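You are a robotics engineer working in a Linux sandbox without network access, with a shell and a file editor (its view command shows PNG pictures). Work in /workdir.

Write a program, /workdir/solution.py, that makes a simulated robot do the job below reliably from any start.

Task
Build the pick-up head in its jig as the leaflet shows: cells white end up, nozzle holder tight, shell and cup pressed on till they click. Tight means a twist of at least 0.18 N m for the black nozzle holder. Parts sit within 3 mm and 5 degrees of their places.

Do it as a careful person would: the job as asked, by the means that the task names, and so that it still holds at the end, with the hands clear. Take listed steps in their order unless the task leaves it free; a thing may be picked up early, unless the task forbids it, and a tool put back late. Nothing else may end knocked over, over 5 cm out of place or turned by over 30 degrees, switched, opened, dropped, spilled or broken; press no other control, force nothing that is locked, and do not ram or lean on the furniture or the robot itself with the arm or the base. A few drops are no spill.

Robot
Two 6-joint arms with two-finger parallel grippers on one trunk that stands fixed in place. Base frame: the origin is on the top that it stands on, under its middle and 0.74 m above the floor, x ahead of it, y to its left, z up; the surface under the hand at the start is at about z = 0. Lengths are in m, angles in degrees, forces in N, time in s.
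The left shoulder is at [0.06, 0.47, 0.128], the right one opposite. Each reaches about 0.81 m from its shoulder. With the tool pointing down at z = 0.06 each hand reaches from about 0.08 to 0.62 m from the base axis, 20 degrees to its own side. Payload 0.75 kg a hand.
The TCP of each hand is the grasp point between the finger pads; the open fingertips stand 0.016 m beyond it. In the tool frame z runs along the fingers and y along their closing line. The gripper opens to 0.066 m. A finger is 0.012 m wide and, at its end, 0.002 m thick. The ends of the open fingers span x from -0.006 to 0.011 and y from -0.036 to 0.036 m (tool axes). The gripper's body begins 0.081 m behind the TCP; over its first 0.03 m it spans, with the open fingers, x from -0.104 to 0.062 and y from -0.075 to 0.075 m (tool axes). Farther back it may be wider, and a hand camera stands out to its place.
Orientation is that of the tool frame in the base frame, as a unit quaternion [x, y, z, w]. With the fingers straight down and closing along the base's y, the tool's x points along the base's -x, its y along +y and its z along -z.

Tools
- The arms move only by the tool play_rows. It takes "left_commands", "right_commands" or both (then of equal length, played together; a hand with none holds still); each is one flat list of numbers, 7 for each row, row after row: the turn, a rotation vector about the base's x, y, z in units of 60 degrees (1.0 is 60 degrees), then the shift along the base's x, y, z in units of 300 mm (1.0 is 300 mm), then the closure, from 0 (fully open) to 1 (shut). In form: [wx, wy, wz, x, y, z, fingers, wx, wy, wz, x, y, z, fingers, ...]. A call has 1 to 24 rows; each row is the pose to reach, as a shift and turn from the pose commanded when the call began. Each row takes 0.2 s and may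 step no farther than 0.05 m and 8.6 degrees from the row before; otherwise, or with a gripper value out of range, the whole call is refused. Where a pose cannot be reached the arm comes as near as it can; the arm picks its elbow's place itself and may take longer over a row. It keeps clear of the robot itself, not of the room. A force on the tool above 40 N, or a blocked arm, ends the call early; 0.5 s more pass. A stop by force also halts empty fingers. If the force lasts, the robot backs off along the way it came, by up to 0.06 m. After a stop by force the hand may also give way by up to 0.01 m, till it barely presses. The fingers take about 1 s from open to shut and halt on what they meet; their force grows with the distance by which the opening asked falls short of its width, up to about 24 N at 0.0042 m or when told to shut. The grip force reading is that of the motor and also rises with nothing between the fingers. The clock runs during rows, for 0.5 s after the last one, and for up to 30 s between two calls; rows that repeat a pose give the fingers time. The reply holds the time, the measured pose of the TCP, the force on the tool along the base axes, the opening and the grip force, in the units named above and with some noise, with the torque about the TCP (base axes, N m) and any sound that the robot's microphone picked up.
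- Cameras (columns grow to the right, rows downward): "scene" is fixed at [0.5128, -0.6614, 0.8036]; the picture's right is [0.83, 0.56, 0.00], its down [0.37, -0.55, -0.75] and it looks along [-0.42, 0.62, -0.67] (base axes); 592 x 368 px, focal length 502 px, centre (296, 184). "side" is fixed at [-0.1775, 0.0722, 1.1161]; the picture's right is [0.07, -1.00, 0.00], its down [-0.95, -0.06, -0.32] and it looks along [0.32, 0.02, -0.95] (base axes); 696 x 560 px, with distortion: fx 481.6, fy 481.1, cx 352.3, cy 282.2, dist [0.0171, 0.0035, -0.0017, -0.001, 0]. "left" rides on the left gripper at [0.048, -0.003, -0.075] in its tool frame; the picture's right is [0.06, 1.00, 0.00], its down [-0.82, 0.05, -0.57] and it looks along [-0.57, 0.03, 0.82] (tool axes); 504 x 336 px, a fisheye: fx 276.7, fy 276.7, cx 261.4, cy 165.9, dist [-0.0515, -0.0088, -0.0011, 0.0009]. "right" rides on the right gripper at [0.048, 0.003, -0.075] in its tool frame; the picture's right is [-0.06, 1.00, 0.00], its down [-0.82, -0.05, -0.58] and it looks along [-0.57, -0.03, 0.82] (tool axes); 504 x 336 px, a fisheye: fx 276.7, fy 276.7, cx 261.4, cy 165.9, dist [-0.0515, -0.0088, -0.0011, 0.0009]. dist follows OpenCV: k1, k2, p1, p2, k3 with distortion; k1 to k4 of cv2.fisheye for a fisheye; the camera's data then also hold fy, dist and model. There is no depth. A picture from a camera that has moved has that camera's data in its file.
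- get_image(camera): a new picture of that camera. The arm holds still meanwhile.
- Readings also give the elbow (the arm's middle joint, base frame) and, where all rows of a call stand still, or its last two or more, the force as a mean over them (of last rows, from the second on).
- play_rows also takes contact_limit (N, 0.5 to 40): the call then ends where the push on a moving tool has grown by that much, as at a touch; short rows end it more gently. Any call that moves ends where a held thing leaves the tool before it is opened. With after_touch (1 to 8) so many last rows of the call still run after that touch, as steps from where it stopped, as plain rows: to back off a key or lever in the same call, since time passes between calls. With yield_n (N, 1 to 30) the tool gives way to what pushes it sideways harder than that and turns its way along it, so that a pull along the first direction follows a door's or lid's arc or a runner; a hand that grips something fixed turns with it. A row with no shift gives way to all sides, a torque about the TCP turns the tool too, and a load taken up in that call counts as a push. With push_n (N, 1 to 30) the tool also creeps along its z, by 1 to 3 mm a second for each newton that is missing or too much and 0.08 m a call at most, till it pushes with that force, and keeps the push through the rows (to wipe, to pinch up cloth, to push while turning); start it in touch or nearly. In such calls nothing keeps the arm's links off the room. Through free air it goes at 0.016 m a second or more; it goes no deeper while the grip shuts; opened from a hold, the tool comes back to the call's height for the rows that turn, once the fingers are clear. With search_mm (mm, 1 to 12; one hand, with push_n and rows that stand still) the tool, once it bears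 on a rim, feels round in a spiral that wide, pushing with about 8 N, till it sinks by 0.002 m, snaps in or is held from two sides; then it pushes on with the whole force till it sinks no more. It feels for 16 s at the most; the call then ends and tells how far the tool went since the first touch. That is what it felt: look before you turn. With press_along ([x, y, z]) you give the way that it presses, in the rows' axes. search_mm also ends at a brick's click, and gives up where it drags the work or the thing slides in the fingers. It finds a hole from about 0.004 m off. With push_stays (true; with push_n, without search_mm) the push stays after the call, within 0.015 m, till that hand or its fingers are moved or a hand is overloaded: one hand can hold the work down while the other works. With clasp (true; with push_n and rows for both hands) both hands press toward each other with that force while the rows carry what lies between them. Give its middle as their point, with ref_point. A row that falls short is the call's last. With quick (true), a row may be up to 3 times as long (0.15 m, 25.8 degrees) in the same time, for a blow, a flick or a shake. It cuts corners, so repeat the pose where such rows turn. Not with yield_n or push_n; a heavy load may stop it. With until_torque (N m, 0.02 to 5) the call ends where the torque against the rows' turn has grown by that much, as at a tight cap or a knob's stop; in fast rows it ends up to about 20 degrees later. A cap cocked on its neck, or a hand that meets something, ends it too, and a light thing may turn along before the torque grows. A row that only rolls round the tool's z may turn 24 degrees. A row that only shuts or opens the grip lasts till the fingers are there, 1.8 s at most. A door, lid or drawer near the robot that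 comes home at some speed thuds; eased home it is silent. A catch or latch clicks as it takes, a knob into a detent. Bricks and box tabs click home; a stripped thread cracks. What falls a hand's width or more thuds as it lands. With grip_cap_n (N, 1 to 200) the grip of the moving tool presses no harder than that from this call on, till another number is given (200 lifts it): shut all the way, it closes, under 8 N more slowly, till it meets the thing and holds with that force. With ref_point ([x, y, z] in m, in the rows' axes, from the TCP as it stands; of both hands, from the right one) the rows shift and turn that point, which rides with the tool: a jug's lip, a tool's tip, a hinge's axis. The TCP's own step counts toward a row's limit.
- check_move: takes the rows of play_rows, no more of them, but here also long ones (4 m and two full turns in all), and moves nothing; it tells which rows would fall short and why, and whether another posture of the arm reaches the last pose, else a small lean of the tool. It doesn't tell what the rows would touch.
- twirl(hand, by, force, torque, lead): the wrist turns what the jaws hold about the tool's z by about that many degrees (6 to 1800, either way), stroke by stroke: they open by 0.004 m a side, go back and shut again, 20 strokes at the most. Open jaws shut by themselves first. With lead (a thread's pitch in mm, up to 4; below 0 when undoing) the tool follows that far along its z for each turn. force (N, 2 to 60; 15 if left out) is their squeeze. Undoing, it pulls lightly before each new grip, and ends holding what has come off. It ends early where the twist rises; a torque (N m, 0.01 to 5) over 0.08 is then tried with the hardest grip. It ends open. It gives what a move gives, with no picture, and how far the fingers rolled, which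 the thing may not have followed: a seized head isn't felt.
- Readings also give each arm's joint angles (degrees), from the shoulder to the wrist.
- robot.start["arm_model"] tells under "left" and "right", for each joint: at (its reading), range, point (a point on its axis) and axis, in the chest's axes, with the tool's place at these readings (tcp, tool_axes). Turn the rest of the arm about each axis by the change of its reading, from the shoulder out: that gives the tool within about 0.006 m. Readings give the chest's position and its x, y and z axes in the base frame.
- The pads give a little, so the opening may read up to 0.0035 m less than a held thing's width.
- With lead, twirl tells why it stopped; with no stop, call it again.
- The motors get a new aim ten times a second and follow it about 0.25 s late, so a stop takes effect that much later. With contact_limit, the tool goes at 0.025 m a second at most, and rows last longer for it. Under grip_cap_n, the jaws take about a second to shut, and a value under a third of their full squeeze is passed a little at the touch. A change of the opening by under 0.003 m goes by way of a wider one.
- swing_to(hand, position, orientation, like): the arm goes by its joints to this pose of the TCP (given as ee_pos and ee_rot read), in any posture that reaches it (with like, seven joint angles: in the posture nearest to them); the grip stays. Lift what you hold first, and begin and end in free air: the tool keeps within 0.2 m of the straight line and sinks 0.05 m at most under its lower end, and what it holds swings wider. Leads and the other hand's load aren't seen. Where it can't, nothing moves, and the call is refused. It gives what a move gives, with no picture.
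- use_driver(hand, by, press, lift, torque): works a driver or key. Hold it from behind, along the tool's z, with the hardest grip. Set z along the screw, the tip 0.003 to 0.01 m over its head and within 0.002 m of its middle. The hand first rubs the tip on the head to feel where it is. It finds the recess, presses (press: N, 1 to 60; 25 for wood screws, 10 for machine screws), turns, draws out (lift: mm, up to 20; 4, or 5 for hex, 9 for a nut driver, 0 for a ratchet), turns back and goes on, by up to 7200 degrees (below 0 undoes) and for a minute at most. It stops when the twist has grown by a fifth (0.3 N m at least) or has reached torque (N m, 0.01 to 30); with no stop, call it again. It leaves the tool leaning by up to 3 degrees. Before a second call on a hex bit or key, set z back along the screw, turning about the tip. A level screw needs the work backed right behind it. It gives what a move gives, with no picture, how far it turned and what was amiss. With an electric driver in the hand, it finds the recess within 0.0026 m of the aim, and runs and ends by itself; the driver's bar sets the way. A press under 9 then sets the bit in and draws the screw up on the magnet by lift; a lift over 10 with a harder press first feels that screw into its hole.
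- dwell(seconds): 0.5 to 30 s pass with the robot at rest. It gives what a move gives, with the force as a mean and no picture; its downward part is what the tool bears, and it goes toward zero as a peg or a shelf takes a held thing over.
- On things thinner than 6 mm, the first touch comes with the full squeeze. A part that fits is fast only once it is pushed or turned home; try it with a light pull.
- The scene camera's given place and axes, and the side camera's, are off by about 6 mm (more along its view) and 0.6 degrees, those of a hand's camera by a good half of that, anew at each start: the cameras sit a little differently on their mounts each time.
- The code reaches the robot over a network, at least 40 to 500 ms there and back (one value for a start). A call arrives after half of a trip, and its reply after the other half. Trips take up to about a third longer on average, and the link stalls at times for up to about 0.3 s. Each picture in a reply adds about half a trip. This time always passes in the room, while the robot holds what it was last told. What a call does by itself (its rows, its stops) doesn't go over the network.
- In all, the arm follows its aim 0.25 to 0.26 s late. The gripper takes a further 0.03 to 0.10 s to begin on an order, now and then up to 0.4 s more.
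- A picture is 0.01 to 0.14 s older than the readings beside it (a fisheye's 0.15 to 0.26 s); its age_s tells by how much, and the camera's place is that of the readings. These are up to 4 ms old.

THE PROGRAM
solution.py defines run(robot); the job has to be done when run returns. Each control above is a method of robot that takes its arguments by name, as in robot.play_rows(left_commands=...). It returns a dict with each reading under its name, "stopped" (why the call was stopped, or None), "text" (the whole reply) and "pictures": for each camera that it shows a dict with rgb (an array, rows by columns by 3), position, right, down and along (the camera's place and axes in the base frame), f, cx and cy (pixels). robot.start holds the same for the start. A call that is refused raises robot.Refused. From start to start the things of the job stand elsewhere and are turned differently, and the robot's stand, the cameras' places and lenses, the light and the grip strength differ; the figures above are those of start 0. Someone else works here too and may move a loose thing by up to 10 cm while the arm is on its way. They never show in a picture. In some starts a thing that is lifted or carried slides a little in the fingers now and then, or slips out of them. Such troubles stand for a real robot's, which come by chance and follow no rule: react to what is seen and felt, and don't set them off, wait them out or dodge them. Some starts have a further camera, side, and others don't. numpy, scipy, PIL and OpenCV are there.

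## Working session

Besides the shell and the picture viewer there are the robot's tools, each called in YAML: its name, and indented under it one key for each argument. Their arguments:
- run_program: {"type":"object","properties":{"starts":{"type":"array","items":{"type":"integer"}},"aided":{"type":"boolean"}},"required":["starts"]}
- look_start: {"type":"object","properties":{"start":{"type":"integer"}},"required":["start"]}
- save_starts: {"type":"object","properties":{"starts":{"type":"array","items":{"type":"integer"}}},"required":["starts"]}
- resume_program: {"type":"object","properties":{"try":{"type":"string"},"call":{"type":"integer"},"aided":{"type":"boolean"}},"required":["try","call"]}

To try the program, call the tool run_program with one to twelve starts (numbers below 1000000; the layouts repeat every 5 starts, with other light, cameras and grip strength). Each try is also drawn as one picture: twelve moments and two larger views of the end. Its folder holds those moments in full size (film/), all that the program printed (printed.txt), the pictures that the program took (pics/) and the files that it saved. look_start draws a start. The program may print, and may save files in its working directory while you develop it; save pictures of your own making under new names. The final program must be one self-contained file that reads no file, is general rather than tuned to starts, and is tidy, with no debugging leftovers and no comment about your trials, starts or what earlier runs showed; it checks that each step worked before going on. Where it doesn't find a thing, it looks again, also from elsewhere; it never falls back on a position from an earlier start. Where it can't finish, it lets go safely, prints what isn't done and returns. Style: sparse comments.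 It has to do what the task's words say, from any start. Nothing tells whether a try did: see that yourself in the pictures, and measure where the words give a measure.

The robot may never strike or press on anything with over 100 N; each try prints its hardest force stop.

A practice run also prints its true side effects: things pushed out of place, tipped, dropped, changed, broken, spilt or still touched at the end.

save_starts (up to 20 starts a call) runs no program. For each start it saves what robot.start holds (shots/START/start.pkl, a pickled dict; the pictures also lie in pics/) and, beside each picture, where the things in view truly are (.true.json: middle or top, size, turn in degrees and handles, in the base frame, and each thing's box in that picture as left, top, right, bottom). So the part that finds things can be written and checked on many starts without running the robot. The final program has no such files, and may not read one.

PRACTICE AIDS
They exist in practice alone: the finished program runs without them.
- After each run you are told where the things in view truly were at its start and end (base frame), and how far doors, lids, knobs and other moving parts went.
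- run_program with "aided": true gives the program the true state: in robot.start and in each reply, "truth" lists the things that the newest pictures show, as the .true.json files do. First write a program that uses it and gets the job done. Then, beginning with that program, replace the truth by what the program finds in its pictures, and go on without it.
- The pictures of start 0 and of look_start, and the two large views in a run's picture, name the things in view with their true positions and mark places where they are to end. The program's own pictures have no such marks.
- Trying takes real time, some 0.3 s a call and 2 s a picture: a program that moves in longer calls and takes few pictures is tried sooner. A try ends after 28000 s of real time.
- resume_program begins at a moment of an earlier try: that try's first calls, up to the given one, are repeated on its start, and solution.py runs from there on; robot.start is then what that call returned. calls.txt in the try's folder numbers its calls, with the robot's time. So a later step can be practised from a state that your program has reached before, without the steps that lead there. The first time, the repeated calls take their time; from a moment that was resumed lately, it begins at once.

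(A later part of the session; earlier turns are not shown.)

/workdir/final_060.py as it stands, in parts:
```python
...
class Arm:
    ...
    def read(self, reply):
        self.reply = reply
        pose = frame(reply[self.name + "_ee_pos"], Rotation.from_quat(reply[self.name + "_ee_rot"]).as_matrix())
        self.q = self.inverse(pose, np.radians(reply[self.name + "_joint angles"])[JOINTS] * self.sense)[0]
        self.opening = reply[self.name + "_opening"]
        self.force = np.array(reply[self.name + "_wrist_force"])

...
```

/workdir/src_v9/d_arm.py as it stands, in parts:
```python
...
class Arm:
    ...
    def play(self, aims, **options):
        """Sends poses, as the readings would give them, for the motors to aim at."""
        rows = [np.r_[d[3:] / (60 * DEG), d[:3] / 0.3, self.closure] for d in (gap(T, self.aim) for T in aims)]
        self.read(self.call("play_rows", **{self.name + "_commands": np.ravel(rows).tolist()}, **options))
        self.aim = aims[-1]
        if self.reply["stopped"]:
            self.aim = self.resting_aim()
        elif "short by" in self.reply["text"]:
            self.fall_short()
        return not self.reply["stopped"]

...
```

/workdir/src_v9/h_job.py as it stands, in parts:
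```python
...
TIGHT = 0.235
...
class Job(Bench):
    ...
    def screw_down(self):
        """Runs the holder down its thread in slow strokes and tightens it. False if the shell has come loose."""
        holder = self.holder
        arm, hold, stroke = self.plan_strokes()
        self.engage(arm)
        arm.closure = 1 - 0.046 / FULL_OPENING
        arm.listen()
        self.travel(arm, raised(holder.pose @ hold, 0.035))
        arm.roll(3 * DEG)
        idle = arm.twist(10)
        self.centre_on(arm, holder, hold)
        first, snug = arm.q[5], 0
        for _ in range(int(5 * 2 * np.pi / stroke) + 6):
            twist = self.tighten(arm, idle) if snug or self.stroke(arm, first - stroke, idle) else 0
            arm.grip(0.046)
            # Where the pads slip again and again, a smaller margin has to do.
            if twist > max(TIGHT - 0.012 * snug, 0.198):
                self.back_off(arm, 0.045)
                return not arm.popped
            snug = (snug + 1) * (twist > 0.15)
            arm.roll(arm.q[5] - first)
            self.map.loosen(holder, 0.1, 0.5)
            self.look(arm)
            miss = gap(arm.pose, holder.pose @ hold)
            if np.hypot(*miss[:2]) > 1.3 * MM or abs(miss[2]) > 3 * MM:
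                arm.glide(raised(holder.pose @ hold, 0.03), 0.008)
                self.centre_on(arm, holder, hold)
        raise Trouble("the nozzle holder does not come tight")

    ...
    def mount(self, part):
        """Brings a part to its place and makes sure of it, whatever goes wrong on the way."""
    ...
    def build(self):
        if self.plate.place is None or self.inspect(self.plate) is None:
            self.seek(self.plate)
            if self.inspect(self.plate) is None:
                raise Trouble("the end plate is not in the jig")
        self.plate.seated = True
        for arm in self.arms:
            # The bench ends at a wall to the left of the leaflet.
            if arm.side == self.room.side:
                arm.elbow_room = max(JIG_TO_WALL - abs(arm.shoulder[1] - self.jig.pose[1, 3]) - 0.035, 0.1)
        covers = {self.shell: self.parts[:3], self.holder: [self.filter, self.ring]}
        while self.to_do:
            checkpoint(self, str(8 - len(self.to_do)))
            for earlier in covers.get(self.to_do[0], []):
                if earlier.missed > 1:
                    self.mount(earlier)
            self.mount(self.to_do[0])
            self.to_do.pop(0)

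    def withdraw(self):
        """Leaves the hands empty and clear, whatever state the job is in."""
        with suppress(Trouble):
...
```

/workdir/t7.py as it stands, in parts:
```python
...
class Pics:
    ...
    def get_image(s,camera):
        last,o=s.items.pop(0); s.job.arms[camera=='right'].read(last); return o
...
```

```bash
cd /workdir; for s in 162 167; do echo == $s; awk '/checkpoint 1/,/checkpoint 2/' runs/061_start$s/say.txt | cut -c1-200 | grep -v route; done; grep -h "^pick cell" runs/05[789]_start*[27]/say.txt runs/061*/say.txt
```

```text
== 162
== checkpoint 1 call 108 t None
pick cell left 5.8 lean 27.999999999999993 yaw 262.1127100802916
 look23 c110 [ 0.62 -0.97  0.15  0.23  0.06 -0.02] rack:0.99 shel:0.81 cell:0.95 pump:0.72 
 look24 c112 [ 0.06 -0.01  0.28  0.04 -0.06  0.04] rack:0.98 shel:0.86 cell:1.00 pump:0.78 
  sink [-0.04 -0.03 22.37 -0.15 -0.3  -0.08] [-0.6 -1.2  2.8]
  sink [-0.67 -1.33  8.83 -0.37  0.04  0.04] [-0.5 -0.9  2.1]
  sink [-0.59 -0.65  2.17 -0.46 -0.01  0.33] [-0.7 -0.6  3. ]
  sink [ 0.04  0.2   0.58  0.34 -0.03  0.2 ] [-1.   0.2  1.2]
 look25 c116 [ 0.03  0.   -0.27 -0.02 -0.03 -0.03] rack:0.91 shel:0.88 cell:0.99 
  sink [ 0.12  0.29  5.8   0.32 -0.06  0.16] [-1.   0.2  1.2]
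  sink [ 0.38  0.38  2.78 -0.    0.09  0.08] [ 0.3 -1.2  1.8]
  sink [-0.1  -0.29  0.67  0.06  0.01  0.03] [ 0.1 -0.4  2.2]
  sink [ 0.11 -0.28 -0.15  0.07  0.05 -0.21] [-0.4 -0.9  1.4]
  sink [ 0.11 -0.28  4.35  0.07  0.05 -0.21] [-0.4 -0.9  1.4]
  sink [ 0.25 -0.33  2.09 -0.11  0.01 -0.09] [ 0.1 -0.9  1.9]
  sink [ 0.05 -0.33  1.4  -0.11 -0.   -0.07] [ 0.5 -1.1  2.7]
  sink [ 0.28 -0.12  0.15  0.06 -0.01 -0.14] [ 0.  -0.5  2.8]
 held 0.0131 33.1 [-13.98  -0.    39.21] [27.1  0. ]
 look26 c125 [-0.01 -0.03  0.1  -0.02  0.01  0.01] cell:0.87 rack:0.95 shel:0.91 pump:0.52 held [-13.35   0.01  38.77] [26.85  0.03]
insert cell 0.02
 look27 c127 [-0.16  0.69 -0.52 -0.02 -0.11  0.39] cell:0.81 jig:0.99 rack:0.97 end :0.42 nozz:0.00 cell:0.75 held [-13.71  -0.    38.69] [27.21  0.05]
 look28 c129 [-0.06 -0.83 -0.06 -0.02  0.07  0.01] cell:0.89 jig:0.99 rack:0.93 end :0.42 nozz:0.00 cell:0.80 held [-14.14  -0.02  38.54] [27.7   0.07]
 look29 c131 [-0.01 -0.44  0.02 -0.07 -0.03 -0.01] cell:0.89 jig:0.99 rack:1.00 end :0.59 nozz:0.00 cell:0.89 held [-14.19  -0.04  38.58] [27.68  0.11]
  sink [-0.22  0.82  7.69  0.19  0.15 -0.13] [-0.4 -1.   2.4]
  sink [-0.07 -0.2   3.29  0.19  0.18 -0.24] [ 0.4 -1.5  2.7]
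  sink [-0.42  0.42  0.85  0.38  0.17 -0.12] [-0.4  1.   0.4]
 look30 c134 [ 0.33  0.21 -0.05 -0.03  0.   -0.03] cell:0.80 jig:0.99 rack:1.00 end :0.58 nozz:0.00 cell:0.85 held [-14.24  -0.05  38.65] [27.68  0.13]
  sink [-0.01  0.55  8.7   0.34  0.19 -0.14] [-0.4  1.   0.4]
  sink [ 0.5  -0.84  3.31 -0.07 -0.17  0.36] [ 0.2 -1.4  2.5]
  sink [ 0.1   0.54 -0.2  -0.07 -0.18  0.43] [ 0.4 -2.8  2.2]
  step [0.17 0.49 3.8 ] [ 0.4 -2.8  2.2] None | 
  step [-0.01  0.14  3.09] [0.2 0.1 1. ] None | 
  step [-0.23 -0.16  1.7 ] [-0.4  1.4  1.1] None | 
  step [ 0.07 -0.57  0.49] [ 0.1 -1.9  1.5] None | 
  step [-0.   -0.64 -0.  ] [-0.4 -1.   1.6] None | 
  step [ 0.1  -0.65 -0.6 ] [ 0.2 -0.7  1.8] None | 
  step [-0.06 -0.03 -2.51] [ 0.2 -1.5  2.3] None | 
  step [-0.28  0.07 -3.41] [ 0.5 -1.6  2.7] None | 
  step [-0.19  0.06 -4.61] [-0.4 -2.7  1.6] None | 
  step [-0.48  0.31 -6.4 ] [-0.6  1.5  1.6] None | 
  step [-0.13 -0.25 -7.61] [ 0.2 -0.8  1.9] None | 
  step [-0.05 -0.26 -8.71] [-0.3 -0.5  0.8] None | 
  enter nozzle holder 0.8178620569397941 0.9666666666666667 [131.17 -43.76  25.5 ] [0. 0. 1.]
 look31 c153 [ 0.24 -0.17  0.66  0.07  0.04 -0.13] jig:0.89 end :0.88 nozz:0.97 cell:0.86 
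  merits [0.71 0.68 0.   0.   0.   0.  ]
 result [0.06 0.03 0.38 0.01 0.13 0.  ] [([0.15, 0.081, 0.039], 0), ([0.15, 0.1, 0.039], 0)]
== checkpoint 2 call 153 t None
== 167
== checkpoint 1 call 85 t None
pick cell left 5.55 lean 27.999999999999993 yaw 262.06195348061783
 look21 c87 [-0.46  0.27  0.15  0.26  0.02 -0.01] rack:0.99 shel:0.84 cell:0.98 pump:0.78 
 look22 c89 [ 0.17  0.01  0.19 -0.04 -0.07  0.03] rack:0.99 shel:0.76 cell:1.00 pump:0.45 
  sink [ 0.91 -0.43 22.13 -0.1  -0.06 -0.09] [ 0.1 -0.4  2.6]
  sink [-1.44 -0.69  8.05 -0.17 -0.1   0.04] [ 0.9 -1.5  2.4]
  sink [-1.09  0.17  3.55 -0.18 -0.16  0.11] [-0.6 -1.   2.3]
  sink [-0.81 -0.43  0.15 -0.12 -0.18  0.35] [ 1.1 -1.7  3. ]
 look23 c93 [-0.25 -0.14 -0.54 -0.04  0.03 -0.05] rack:0.92 shel:0.73 cell:0.99 
  sink [-0.96 -0.42  5.1  -0.16 -0.15  0.28] [ 1.1 -1.7  3. ]
  sink [-0.6  -0.05  1.34  0.15  0.06 -0.18] [-0.5  1.7  2.8]
  sink [-0.29  0.04  1.23  0.14  0.06 -0.18] [ 0.3 -1.5  2.1]
  sink [ 0.06 -0.15 -0.13 -0.04 -0.05  0.25] [-0.1 -2.5  0.6]
  sink [ 0.06 -0.15  4.37 -0.04 -0.05  0.25] [-0.1 -2.5  0.6]
  sink [ 0.75 -0.53  2.08 -0.47  0.16  0.26] [-1.  -1.   3.2]
  sink [ 0.29  1.21 -0.45  0.38 -0.14 -0.02] [0.2 1.  0.9]
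  sink [ 0.4   1.2  -0.45  0.38 -0.14 -0.02] [-0.4 -1.7  0.4]
  sink [ 0.41  1.17 -0.42  0.3  -0.07 -0.  ] [0.3 1.2 0.3]
  sink [-0.36 -0.52 -1.56 -0.28  0.02  0.04] [-0.1 -1.3  0.5]
 held 0.0129 33.1 [-12.82  -0.    38.75] [26.65  0.  ]
 look24 c104 [ 0.12 -0.12  0.31 -0.02 -0.11  0.01] cell:0.88 rack:0.95 shel:0.81 pump:0.45 held [-12.57   0.03  38.22] [26.73  0.02]
insert cell 0.02
 look25 c106 [-0.51 -0.31 -0.04 -0.31 -0.25  0.35] cell:0.83 jig:0.99 rack:0.96 end :0.36 nozz:0.93 cell:0.82 held [-13.15   0.03  38.23] [27.22  0.03]
 look26 c108 [-0.06  0.   -0.62  0.03  0.04  0.07] cell:0.79 jig:0.98 rack:0.97 end :0.59 nozz:0.94 cell:0.80 held [-13.57   0.04  38.26] [27.58  0.04]
 look27 c110 [ 0.11 -0.23 -0.15  0.03  0.05 -0.08] cell:0.77 jig:0.98 rack:1.00 end :0.39 nozz:0.96 cell:0.79 held [-13.88   0.04  38.1 ] [27.92  0.04]
  sink [ 0.26  0.22  8.53 -0.44  0.21 -0.02] [ 0.  -1.7  1.9]
  sink [0.18 0.58 1.4  0.08 0.22 0.06] [0.1 1.1 0.5]
  sink [0.28 0.57 0.59 0.16 0.29 0.08] [0.4 2.2 2.2]
 look28 c113 [-0.02  0.08 -0.11  0.01  0.01 -0.02] cell:0.82 jig:0.99 rack:0.96 end :0.60 nozz:0.97 cell:0.84 held [-14.12   0.03  37.87] [28.24  0.05]
  sink [ 0.28  0.63  8.6  -0.2   0.32  0.05] [0.4 2.2 2.2]
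  sink [ 0.27 -0.13  3.23 -0.24 -0.25  0.14] [ 0.6 -0.9  2.6]
  sink [-0.47 -0.23  1.34 -0.16 -0.17  0.19] [1.  0.3 1.5]
  sink [-0.47 -0.34 -0.27 -0.01 -0.01  0.24] [-0.1 -0.2  0.7]
  step [-0.48 -0.35  3.73] [-0.1 -0.2  0.7] None | 
  step [-0.2  -0.06  2.53] [ 0.3 -2.6  1.9] None | 
  step [ 0.08 -0.1   1.25] [-0.5 -0.7  1.9] None | 
  step [ 0.17 -0.05 -0.58] [-1.   0.3  2.5] None | 
  step [ 0.23 -0.01 -1.36] [-0.4 -2.9  2.5] None | 
  step [ 0.05 -0.17 -2.66] [ 0.6 -1.9  1.7] None | 
  step [ 0.25 -0.41 -3.73] [-0.2 -0.7  1.8] None | 
  step [-0.19 -0.15 -5.55] [0.1 0.1 2.1] None | 
  step [-0.19 -0.15 -6.05] [-0.4  0.3  1.5] None | 
  step [-0.06 -0.64 -7.74] [ 0.1 -0.6  1.9] None | 
  step [-0.09  0.32 -9.38] [-0.1 -2.3  1.9] None | 
 look29 c132 [ 0.4  -0.58  0.69  0.22  0.16 -0.08] jig:0.86 end :0.86 nozz:0.98 cell:0.91 
  merits [0.75 0.77 0.   0.   0.   0.  ]
 result [-0.08  0.3   0.62 -0.51 -0.27  0.  ] [([0.15, 0.081, 0.039], 0), ([0.15, 0.1, 0.039], 0)]
== checkpoint 2 call 132 t None
pick cell left 0.01 lean 0.0 yaw 241.98480216715575
pick cell left 6.85 lean 36.0 yaw 211.69156106551856
pick cell left 0.01 lean 0.0 yaw 241.92881207778026
pick cell left 6.42 lean 36.0 yaw 211.7978205459612
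pick cell left 1.14 lean 19.999999999999993 yaw 242.3077373418434
pick cell left 5.8 lean 27.999999999999993 yaw 262.1127100802916
pick cell left 0.39 lean 6.000000000000026 yaw 242.25989471964803
pick cell left 5.55 lean 27.999999999999993 yaw 262.06195348061783
```

```bash
cd /workdir; ls runs/060_start162/pics | grep -v json | sort -n | tr '\n' ' ' | cut -c1-900; echo; ls runs/061_start167/pics | grep -v json | sort -n | tr '\n' ' ' | cut -c1-700
```

```text
000_left.png 000_right.png 000_scene.png 000_side.png 011_left.png 015_left.png 017_left.png 019_left.png 022_left.png 027_right.png 031_right.png 033_right.png 035_right.png 038_right.png 043_right.png 049_left.png 051_left.png 056_left.png 066_left.png 068_left.png 071_left.png 073_left.png 076_left.png 099_left.png 102_left.png 104_left.png 108_left.png 117_left.png 120_left.png 122_left.png 124_left.png 127_left.png 141_left.png 156_left.png 173_left.png 189_left.png 212_left.png 229_left.png 244_left.png 263_left.png 290_left.png 307_left.png 322_left.png 340_left.png 364_left.png 382_left.png 405_left.png 419_left.png 421_left.png 423_left.png 426_left.png 428_left.png 445_right.png 447_right.png 452_right.png 460_right.png 462_right.png 465_right.png 467_right.png 470_right.png 488_right.png 505_right.png 510_left.png 512_left.png 516_left.png 524_left.png 528_left.png 530_left.pn

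000_left.png 000_right.png 000_scene.png 000_side.png 011_left.png 015_left.png 017_left.png 020_left.png 022_left.png 028_right.png 032_right.png 034_right.png 037_right.png 039_right.png 045_right.png 051_left.png 053_left.png 058_left.png 068_left.png 071_left.png 073_left.png 075_left.png 080_left.png 106_left.png 109_left.png 111_left.png 115_left.png 128_left.png 130_left.png 133_left.png 135_left.png 138_left.png 160_left.png 162_left.png 164_left.png 169_left.png 180_left.png 182_left.png 185_left.png 187_left.png 190_left.png 212_left.png 214_left.png 216_left.png 221_left.png 229_left.png 232_left.png 234_left.png 236_left.png 240_left.png 257_left.png 259_left.png 261_left.png 265
```

```bash
cd /workdir; sed -n 118,205p runs/060_start167/calls.txt | tr '\n' ';' | sed 's/play_rows/p/g'; cat > solution.py <<'E'
def run(robot):
    r = robot.get_image(camera="left")
    print(r["left_ee_pos"], r["left_ee_rot"], r["left_wrist_force"])
    for t in r.get("truth", []):
        if "cell" in t["name"] or "plate" in t["name"]:
            print(t)
E
```

```text
118 214.8 s p;119 216.2 s p;120 217.7 s p;121 219.2 s p;122 220.6 s p;123 222.0 s p;124 223.6 s p;125 225.1 s p;126 226.5 s p;127 227.9 s p;128 229.4 s p;129 231.1 s p;130 232.5 s p;131 233.9 s p;132 235.3 s p;133 236.8 s p;134 237.1 s get_image;135 238.9 s p;136 240.3 s p;137 241.8 s p;138 243.2 s p;139 244.7 s p;140 246.1 s p;141 247.8 s p;142 249.3 s p;143 250.7 s p;144 252.1 s p;145 253.5 s p;146 255.0 s p;147 256.5 s p;148 257.9 s p;149 259.4 s p;150 260.9 s p;151 262.3 s p;152 263.8 s p;153 264.1 s get_image;154 265.8 s p;155 267.2 s p;156 268.7 s p;157 270.1 s p;158 271.6 s p;159 273.0 s p;160 274.4 s p;161 275.9 s p;162 277.4 s p;163 279.0 s p;164 280.5 s p;165 281.9 s p;166 283.3 s p;167 284.8 s p;168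 286.2 s p;169 287.7 s p;170 289.1 s p;171 290.6 s p;172 292.1 s p;173 293.5 s p;174 294.9 s p;175 296.4 s p;176 296.7 s get_image;177 298.6 s p;178 300.0 s p;179 301.5 s p;180 302.9 s p;181 304.4 s p;182 305.8 s p;183 307.2 s p;184 308.7 s p;185 310.1 s p;186 311.6 s p;187 313.2 s p;188 314.6 s p;189 316.1 s p;190 317.5 s p;191 319.0 s p;192 320.5 s p;193 321.9 s p;194 323.4 s p;195 324.8 s p;196 326.2 s p;197 327.7 s p;198 328.0 s get_image;199 329.8 s p;200 331.2 s p;201 332.7 s p;202 334.2 s p;203 335.6 s p;204 337.1 s p;205 338.5 s p;
```

resume_program:
  try: "060_start167"
  call: 128
  aided: true

```text
start 167: the program crashed; ended at 230 s after 1 calls; force stops 0; side effects: ph cell0 is still touched; picture: runs/062_start167/film.png
truly, at the start (base frame, m): purple cell middle [0.003, 0.338, 0.029], turned 93.0 degrees; purple cell middle [0.005, 0.293, 0.029], turned 93.0 degrees; small air pump middle [0.007, 0.248, 0.03], turned 93.0 degrees; yellow filter middle [0.009, 0.203, 0.016], turned 93.0 degrees; green seal ring middle [0.033, -0.097, 0.015], turned 63.0 degrees; white shell middle [0.104, 0.336, 0.035], turned -98.0 degrees; black nozzle holder middle [0.173, 0.001, 0.026], turned 103.0 degrees; red suction cup middle [0.131, -0.231, 0.009], turned 115.0 degrees; leaflet middle [0.439, -0.53, 0.133], turned -90.0 degrees; white sample box right lid wing middle [0.201, -0.499, 0.002], turned to 0.0 degrees (shut 90.0, open 0.0); white sample box right back ear middle [0.212, -0.6, 0.002], turned to 0.0 degrees (shut 90.0, open 0.0); white sample box right side middle [0.212, -0.702, 0.002], turned to -0.0 degrees (shut 90.0, open 0.0); white sample box lid middle [0.1, -0.502, 0.002], turned to -0.0 degrees (shut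 90.0, open 0.0); white sample box lid flap middle [0.1, -0.41, 0.002], turned to 0.0 degrees (shut 90.0, open 0.0); white sample box back wall middle [0.1, -0.599, 0.002], turned to -0.0 degrees (shut 90.0, open 0.0); leaflet middle [0.369, 0.106, 0.133], turned -92.0 degrees
truly, at the end (base frame, m): purple cell middle [0.151, 0.082, 0.066], turned 100.0 degrees; purple cell middle [0.15, 0.099, 0.039], turned 123.0 degrees; small air pump middle [0.007, 0.246, 0.03], turned 93.0 degrees; yellow filter middle [0.009, 0.2, 0.016], turned 93.0 degrees; green seal ring middle [0.033, -0.097, 0.015], turned 63.0 degrees; white shell middle [0.104, 0.336, 0.035], turned -98.0 degrees; black nozzle holder middle [0.173, 0.001, 0.026], turned 103.0 degrees; red suction cup middle [0.131, -0.231, 0.009], turned 115.0 degrees; grey end plate middle [0.14, 0.09, 0.018], turned -90.0 degrees; leaflet middle [0.369, 0.106, 0.133], turned -92.0 degrees; seal rest middle [0.033, -0.097, 0.008], turned -117.0 degrees; parts block middle [0.006, 0.268, 0.007], turned -87.0 degrees; leaflet middle [0.439, -0.53, 0.133], turned -90.0 degrees; white sample box right lid wing middle [0.201, -0.499, 0.002], turned to 0.0 degrees (shut 90.0, open 0.0); white sample box lid flap middle [0.1, -0.41, 0.002], turned to 0.0 degrees (shut 90.0, open 0.0); white sample box lid middle [0.1, -0.502, 0.002], turned to -0.0 degrees (shut 90.0, open 0.0)
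truly, parts that move: white sample box right lid wing turns from 90 (shut) to 0 (open) degrees: 0 at the start, 0 to 0 on the way, 0 at the end; white sample box right back ear turns from 90 (shut) to 0 (open) degrees: 0 at the start, 0 to 0 on the way, 0 at the end; white sample box right side turns from 90 (shut) to 0 (open) degrees: -0 at the start, -0 to -0 on the way, -0 at the end; white sample box lid turns from 90 (shut) to 0 (open) degrees: -0 at the start, -0 to -0 on the way, -0 at the end; white sample box lid flap turns from 90 (shut) to 0 (open) degrees: 0 at the start, 0 to 0 on the way, 0 at the end; white sample box back wall turns from 90 (shut) to 0 (open) degrees: -0 at the start, -0 to -0 on the way, -0 at the end
Traceback (most recent call last):
  File "solution.py", line 3, in run
    print(r["left_ee_pos"], r["left_ee_rot"], r["left_wrist_force"])
          ~^^^^^^^^^^^^^^^
KeyError: 'left_ee_pos'
```

resume_program:
  try: "060_start167"
  call: 170
  aided: true

```text
start 167: the program crashed; ended at 290 s after 1 calls; force stops 0; side effects: ph cell0 is still touched; picture: runs/063_start167/film.png
truly, at the start (base frame, m): purple cell middle [0.003, 0.338, 0.029], turned 93.0 degrees; purple cell middle [0.005, 0.293, 0.029], turned 93.0 degrees; small air pump middle [0.007, 0.248, 0.03], turned 93.0 degrees; yellow filter middle [0.009, 0.203, 0.016], turned 93.0 degrees; green seal ring middle [0.033, -0.097, 0.015], turned 63.0 degrees; white shell middle [0.104, 0.336, 0.035], turned -98.0 degrees; black nozzle holder middle [0.173, 0.001, 0.026], turned 103.0 degrees; red suction cup middle [0.131, -0.231, 0.009], turned 115.0 degrees; leaflet middle [0.439, -0.53, 0.133], turned -90.0 degrees; white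 sample box right lid wing middle [0.201, -0.499, 0.002], turned to 0.0 degrees (shut 90.0, open 0.0); white sample box right back ear middle [0.212, -0.6, 0.002], turned to 0.0 degrees (shut 90.0, open 0.0); white sample box right side middle [0.212, -0.702, 0.002], turned to -0.0 degrees (shut 90.0, open 0.0); white sample box lid middle [0.1, -0.502, 0.002], turned to -0.0 degrees (shut 90.0, open 0.0); white sample box lid flap middle [0.1, -0.41, 0.002], turned to 0.0 degrees (shut 90.0, open 0.0); white sample box back wall middle [0.1, -0.599, 0.002], turned to -0.0 degrees (shut 90.0, open 0.0); leaflet middle [0.369, 0.106, 0.133], turned -92.0 degrees
truly, at the end (base frame, m): purple cell middle [0.152, 0.082, 0.066], turned 100.0 degrees; purple cell middle [0.15, 0.099, 0.039], turned 123.0 degrees; small air pump middle [0.007, 0.246, 0.03], turned 93.0 degrees; yellow filter middle [0.009, 0.2, 0.016], turned 93.0 degrees; green seal ring middle [0.033, -0.097, 0.015], turned 63.0 degrees; white shell middle [0.104, 0.336, 0.035], turned -98.0 degrees; black nozzle holder middle [0.173, 0.001, 0.026], turned 103.0 degrees; red suction cup middle [0.131, -0.231, 0.009], turned 115.0 degrees; grey end plate middle [0.14, 0.09, 0.018], turned -90.0 degrees; leaflet middle [0.369, 0.106, 0.133], turned -92.0 degrees; seal rest middle [0.033, -0.097, 0.008], turned -117.0 degrees; parts block middle [0.006, 0.268, 0.007], turned -87.0 degrees; leaflet middle [0.439, -0.53, 0.133], turned -90.0 degrees; white sample box right lid wing middle [0.201, -0.499, 0.002], turned to 0.0 degrees (shut 90.0, open 0.0); white sample box lid flap middle [0.1, -0.41, 0.002], turned to 0.0 degrees (shut 90.0, open 0.0); white sample box lid middle [0.1, -0.502, 0.002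], turned to -0.0 degrees (shut 90.0, open 0.0)
truly, parts that move: white sample box right lid wing turns from 90 (shut) to 0 (open) degrees: 0 at the start, 0 to 0 on the way, 0 at the end; white sample box right back ear turns from 90 (shut) to 0 (open) degrees: 0 at the start, 0 to 0 on the way, 0 at the end; white sample box right side turns from 90 (shut) to 0 (open) degrees: -0 at the start, -0 to -0 on the way, -0 at the end; white sample box lid turns from 90 (shut) to 0 (open) degrees: -0 at the start, -0 to -0 on the way, -0 at the end; white sample box lid flap turns from 90 (shut) to 0 (open) degrees: 0 at the start, 0 to 0 on the way, 0 at the end; white sample box back wall turns from 90 (shut) to 0 (open) degrees: -0 at the start, -0 to -0 on the way, -0 at the end
Traceback (most recent call last):
  File "solution.py", line 3, in run
    print(r["left_ee_pos"], r["left_ee_rot"], r["left_wrist_force"])
          ~^^^^^^^^^^^^^^^
KeyError: 'left_ee_pos'
```

resume_program:
  try: "060_start167"
  call: 113
  aided: true

```text
start 167: the program crashed; ended at 209 s after 1 calls; force stops 0; side effects: ph cell0 is still touched; picture: runs/064_start167/film.png
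truly, at the start (base frame, m): purple cell middle [0.003, 0.338, 0.029], turned 93.0 degrees; purple cell middle [0.005, 0.293, 0.029], turned 93.0 degrees; small air pump middle [0.007, 0.248, 0.03], turned 93.0 degrees; yellow filter middle [0.009, 0.203, 0.016], turned 93.0 degrees; green seal ring middle [0.033, -0.097, 0.015], turned 63.0 degrees; white shell middle [0.104, 0.336, 0.035], turned -98.0 degrees; black nozzle holder middle [0.173, 0.001, 0.026], turned 103.0 degrees; red suction cup middle [0.131, -0.231, 0.009], turned 115.0 degrees; leaflet middle [0.439, -0.53, 0.133], turned -90.0 degrees; white sample box right lid wing middle [0.201, -0.499, 0.002], turned to 0.0 degrees (shut 90.0, open 0.0); white sample box right back ear middle [0.212, -0.6, 0.002], turned to 0.0 degrees (shut 90.0, open 0.0); white sample box right side middle [0.212, -0.702, 0.002], turned to -0.0 degrees (shut 90.0, open 0.0); white sample box lid middle [0.1, -0.502, 0.002], turned to -0.0 degrees (shut 90.0, open 0.0); white sample box lid flap middle [0.1, -0.41, 0.002], turned to 0.0 degrees (shut 90.0, open 0.0); white sample box back wall middle [0.1, -0.599, 0.002], turned to -0.0 degrees (shut 90.0, open 0.0); leaflet middle [0.369, 0.106, 0.133], turned -92.0 degrees
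truly, at the end (base frame, m): purple cell middle [0.151, 0.081, 0.073], turned 100.0 degrees; purple cell middle [0.15, 0.099, 0.039], turned 123.0 degrees; small air pump middle [0.007, 0.246, 0.03], turned 93.0 degrees; yellow filter middle [0.009, 0.2, 0.016], turned 93.0 degrees; green seal ring middle [0.033, -0.097, 0.015], turned 63.0 degrees; white shell middle [0.104, 0.336, 0.035], turned -98.0 degrees; black nozzle holder middle [0.173, 0.001, 0.026], turned 103.0 degrees; red suction cup middle [0.131, -0.231, 0.009], turned 115.0 degrees; grey end plate middle [0.14, 0.09, 0.018], turned -90.0 degrees; leaflet middle [0.369, 0.106, 0.133], turned -92.0 degrees; seal rest middle [0.033, -0.097, 0.008], turned -117.0 degrees; parts block middle [0.006, 0.268, 0.007], turned -87.0 degrees; leaflet middle [0.439, -0.53, 0.133], turned -90.0 degrees; white sample box right lid wing middle [0.201, -0.499, 0.002], turned to 0.0 degrees (shut 90.0, open 0.0); white sample box lid flap middle [0.1, -0.41, 0.002], turned to 0.0 degrees (shut 90.0, open 0.0); white sample box lid middle [0.1, -0.502, 0.002], turned to -0.0 degrees (shut 90.0, open 0.0)
truly, parts that move: white sample box right lid wing turns from 90 (shut) to 0 (open) degrees: 0 at the start, 0 to 0 on the way, 0 at the end; white sample box right back ear turns from 90 (shut) to 0 (open) degrees: 0 at the start, 0 to 0 on the way, 0 at the end; white sample box right side turns from 90 (shut) to 0 (open) degrees: -0 at the start, -0 to -0 on the way, -0 at the end; white sample box lid turns from 90 (shut) to 0 (open) degrees: -0 at the start, -0 to -0 on the way, -0 at the end; white sample box lid flap turns from 90 (shut) to 0 (open) degrees: 0 at the start, 0 to 0 on the way, 0 at the end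; white sample box back wall turns from 90 (shut) to 0 (open) degrees: -0 at the start, -0 to -0 on the way, -0 at the end
Traceback (most recent call last):
  File "solution.py", line 3, in run
    print(r["left_ee_pos"], r["left_ee_rot"], r["left_wrist_force"])
          ~^^^^^^^^^^^^^^^
KeyError: 'left_ee_pos'
```

```bash
cd /workdir; cat > solution.py <<'E'
def run(robot):
    for k in range(14):
        r = robot.play_rows(left_commands=[0, 0, 0, 0, 0, -0.002 / 0.3, 1] * 2)
        g = robot.get_image(camera="left")
        print(r["left_ee_pos"], r["left_wrist_force"], r["left_opening"], [(t["centre"], t.get("tilt")) for t in g.get("truth", []) if "cell" in t["name"]])
        if r["left_wrist_force"][2] > 8:
            break
    robot.get_image(camera="scene")
    robot.get_image(camera="right")
E
```

```text
(no output)
```

resume_program:
  try: "060_start167"
  call: 116
  aided: true

```text
start 167: the program ran to its end; ended at 225 s after 16 calls; force stops 0; side effects: ph cell0 is still touched; picture: runs/065_start167/film.png
truly, at the start (base frame, m): purple cell middle [0.003, 0.338, 0.029], turned 93.0 degrees; purple cell middle [0.005, 0.293, 0.029], turned 93.0 degrees; small air pump middle [0.007, 0.248, 0.03], turned 93.0 degrees; yellow filter middle [0.009, 0.203, 0.016], turned 93.0 degrees; green seal ring middle [0.033, -0.097, 0.015], turned 63.0 degrees; white shell middle [0.104, 0.336, 0.035], turned -98.0 degrees; black nozzle holder middle [0.173, 0.001, 0.026], turned 103.0 degrees; red suction cup middle [0.131, -0.231, 0.009], turned 115.0 degrees; leaflet middle [0.439, -0.53, 0.133], turned -90.0 degrees; white sample box right lid wing middle [0.201, -0.499, 0.002], turned to 0.0 degrees (shut 90.0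, open 0.0); white sample box right back ear middle [0.212, -0.6, 0.002], turned to 0.0 degrees (shut 90.0, open 0.0); white sample box right side middle [0.212, -0.702, 0.002], turned to -0.0 degrees (shut 90.0, open 0.0); white sample box lid middle [0.1, -0.502, 0.002], turned to -0.0 degrees (shut 90.0, open 0.0); white sample box lid flap middle [0.1, -0.41, 0.002], turned to 0.0 degrees (shut 90.0, open 0.0); white sample box back wall middle [0.1, -0.599, 0.002], turned to -0.0 degrees (shut 90.0, open 0.0); leaflet middle [0.369, 0.106, 0.133], turned -92.0 degrees
truly, at the end (base frame, m): purple cell middle [0.149, 0.082, 0.052], turned 100.0 degrees; purple cell middle [0.15, 0.099, 0.039], turned 123.0 degrees; small air pump middle [0.007, 0.246, 0.03], turned 93.0 degrees; yellow filter middle [0.009, 0.2, 0.016], turned 93.0 degrees; green seal ring middle [0.033, -0.097, 0.015], turned 63.0 degrees; white shell middle [0.104, 0.336, 0.035], turned -98.0 degrees; black nozzle holder middle [0.173, 0.001, 0.026], turned 103.0 degrees; red suction cup middle [0.131, -0.231, 0.009], turned 115.0 degrees; grey end plate middle [0.14, 0.09, 0.017], turned -90.0 degrees; leaflet middle [0.369, 0.106, 0.133], turned -92.0 degrees; seal rest middle [0.033, -0.097, 0.008], turned -117.0 degrees; parts block middle [0.006, 0.268, 0.007], turned -87.0 degrees; leaflet middle [0.439, -0.53, 0.133], turned -90.0 degrees; white sample box right lid wing middle [0.201, -0.499, 0.002], turned to 0.0 degrees (shut 90.0, open 0.0); white sample box lid flap middle [0.1, -0.41, 0.002], turned to 0.0 degrees (shut 90.0, open 0.0); white sample box lid middle [0.1, -0.502, 0.002], turned to -0.0 degrees (shut 90.0, open 0.0)
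truly, parts that move: white sample box right lid wing turns from 90 (shut) to 0 (open) degrees: 0 at the start, 0 to 0 on the way, 0 at the end; white sample box right back ear turns from 90 (shut) to 0 (open) degrees: 0 at the start, 0 to 0 on the way, 0 at the end; white sample box right side turns from 90 (shut) to 0 (open) degrees: -0 at the start, -0 to -0 on the way, -0 at the end; white sample box lid turns from 90 (shut) to 0 (open) degrees: -0 at the start, -0 to -0 on the way, -0 at the end; white sample box lid flap turns from 90 (shut) to 0 (open) degrees: 0 at the start, 0 to 0 on the way, 0 at the end; white sample box back wall turns from 90 (shut) to 0 (open) degrees: -0 at the start, -0 to -0 on the way, -0 at the end
[0.1678, 0.0852, 0.086] [0.5, -0.8, 3.0] 0.0129 [([0.149, 0.081, 0.062], 2), ([0.15, 0.099, 0.039], 0)]
[0.168, 0.0848, 0.0832] [0.5, -1.7, 1.2] 0.0129 [([0.149, 0.081, 0.059], 2), ([0.15, 0.099, 0.039], 0)]
[0.1678, 0.0851, 0.0817] [0.6, -1.7, 2.1] 0.0129 [([0.149, 0.081, 0.058], 2), ([0.15, 0.099, 0.039], 0)]
[0.1681, 0.0852, 0.0793] [0.4, -1.5, 1.4] 0.0129 [([0.149, 0.081, 0.056], 2), ([0.15, 0.099, 0.039], 0)]
[0.1681, 0.0853, 0.0769] [0.0, -0.6, 2.3] 0.0129 [([0.149, 0.081, 0.053], 2), ([0.15, 0.099, 0.039], 0)]
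[0.168, 0.0852, 0.0755] [0.4, -2.0, 2.3] 0.0129 [([0.149, 0.081, 0.052], 2), ([0.15, 0.099, 0.039], 0)]
[0.168, 0.0854, 0.0753] [-0.5, -3.1, 9.0] 0.0129 [([0.149, 0.081, 0.052], 2), ([0.15, 0.099, 0.039], 0)]
```

```bash
cd /workdir; python3 - <<'E'
p='src/h_job.py'
s=open(p).read()
old='''            if twist > max(TIGHT - 0.012 * snug, 0.198):
                self.back_off'''
new='''            if twist > max(TIGHT - 0.012 * snug, 0.198):
                print(f"The nozzle holder is tight at {twist:.2f} N m.")
                self.back_off'''
assert old in s; s=s.replace(old,new)
old='''            self.mount(self.to_do[0])
            self.to_do.pop(0)
'''
new='''            self.mount(self.to_do[0])
            part = self.to_do.pop(0)
            if part in (self.shell, self.cup):
                print(f"The {part.kind} has clicked on." if part.clicked else f"The {part.kind} is down, but no click was heard.")
'''
assert old in s; s=s.replace(old,new)
open(p,'w').write(s)
E
python3 build.py; python3 lint.py | head -3; diff final_060.py solution.py; python3 -c "import ast;ast.parse(open('solution.py').read())"
```

```text
unused def run
attrs never read set()
max line 140 lines 1864
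1730a1731
>                 print(f"The nozzle holder is tight at {twist:.2f} N m.")
1833c1834,1836
<             self.to_do.pop(0)
---
>             part = self.to_do.pop(0)
>             if part in (self.shell, self.cup):
>                 print(f"The {part.kind} has clicked on." if part.clicked else f"The {part.kind} is down, but no click was heard.")
```

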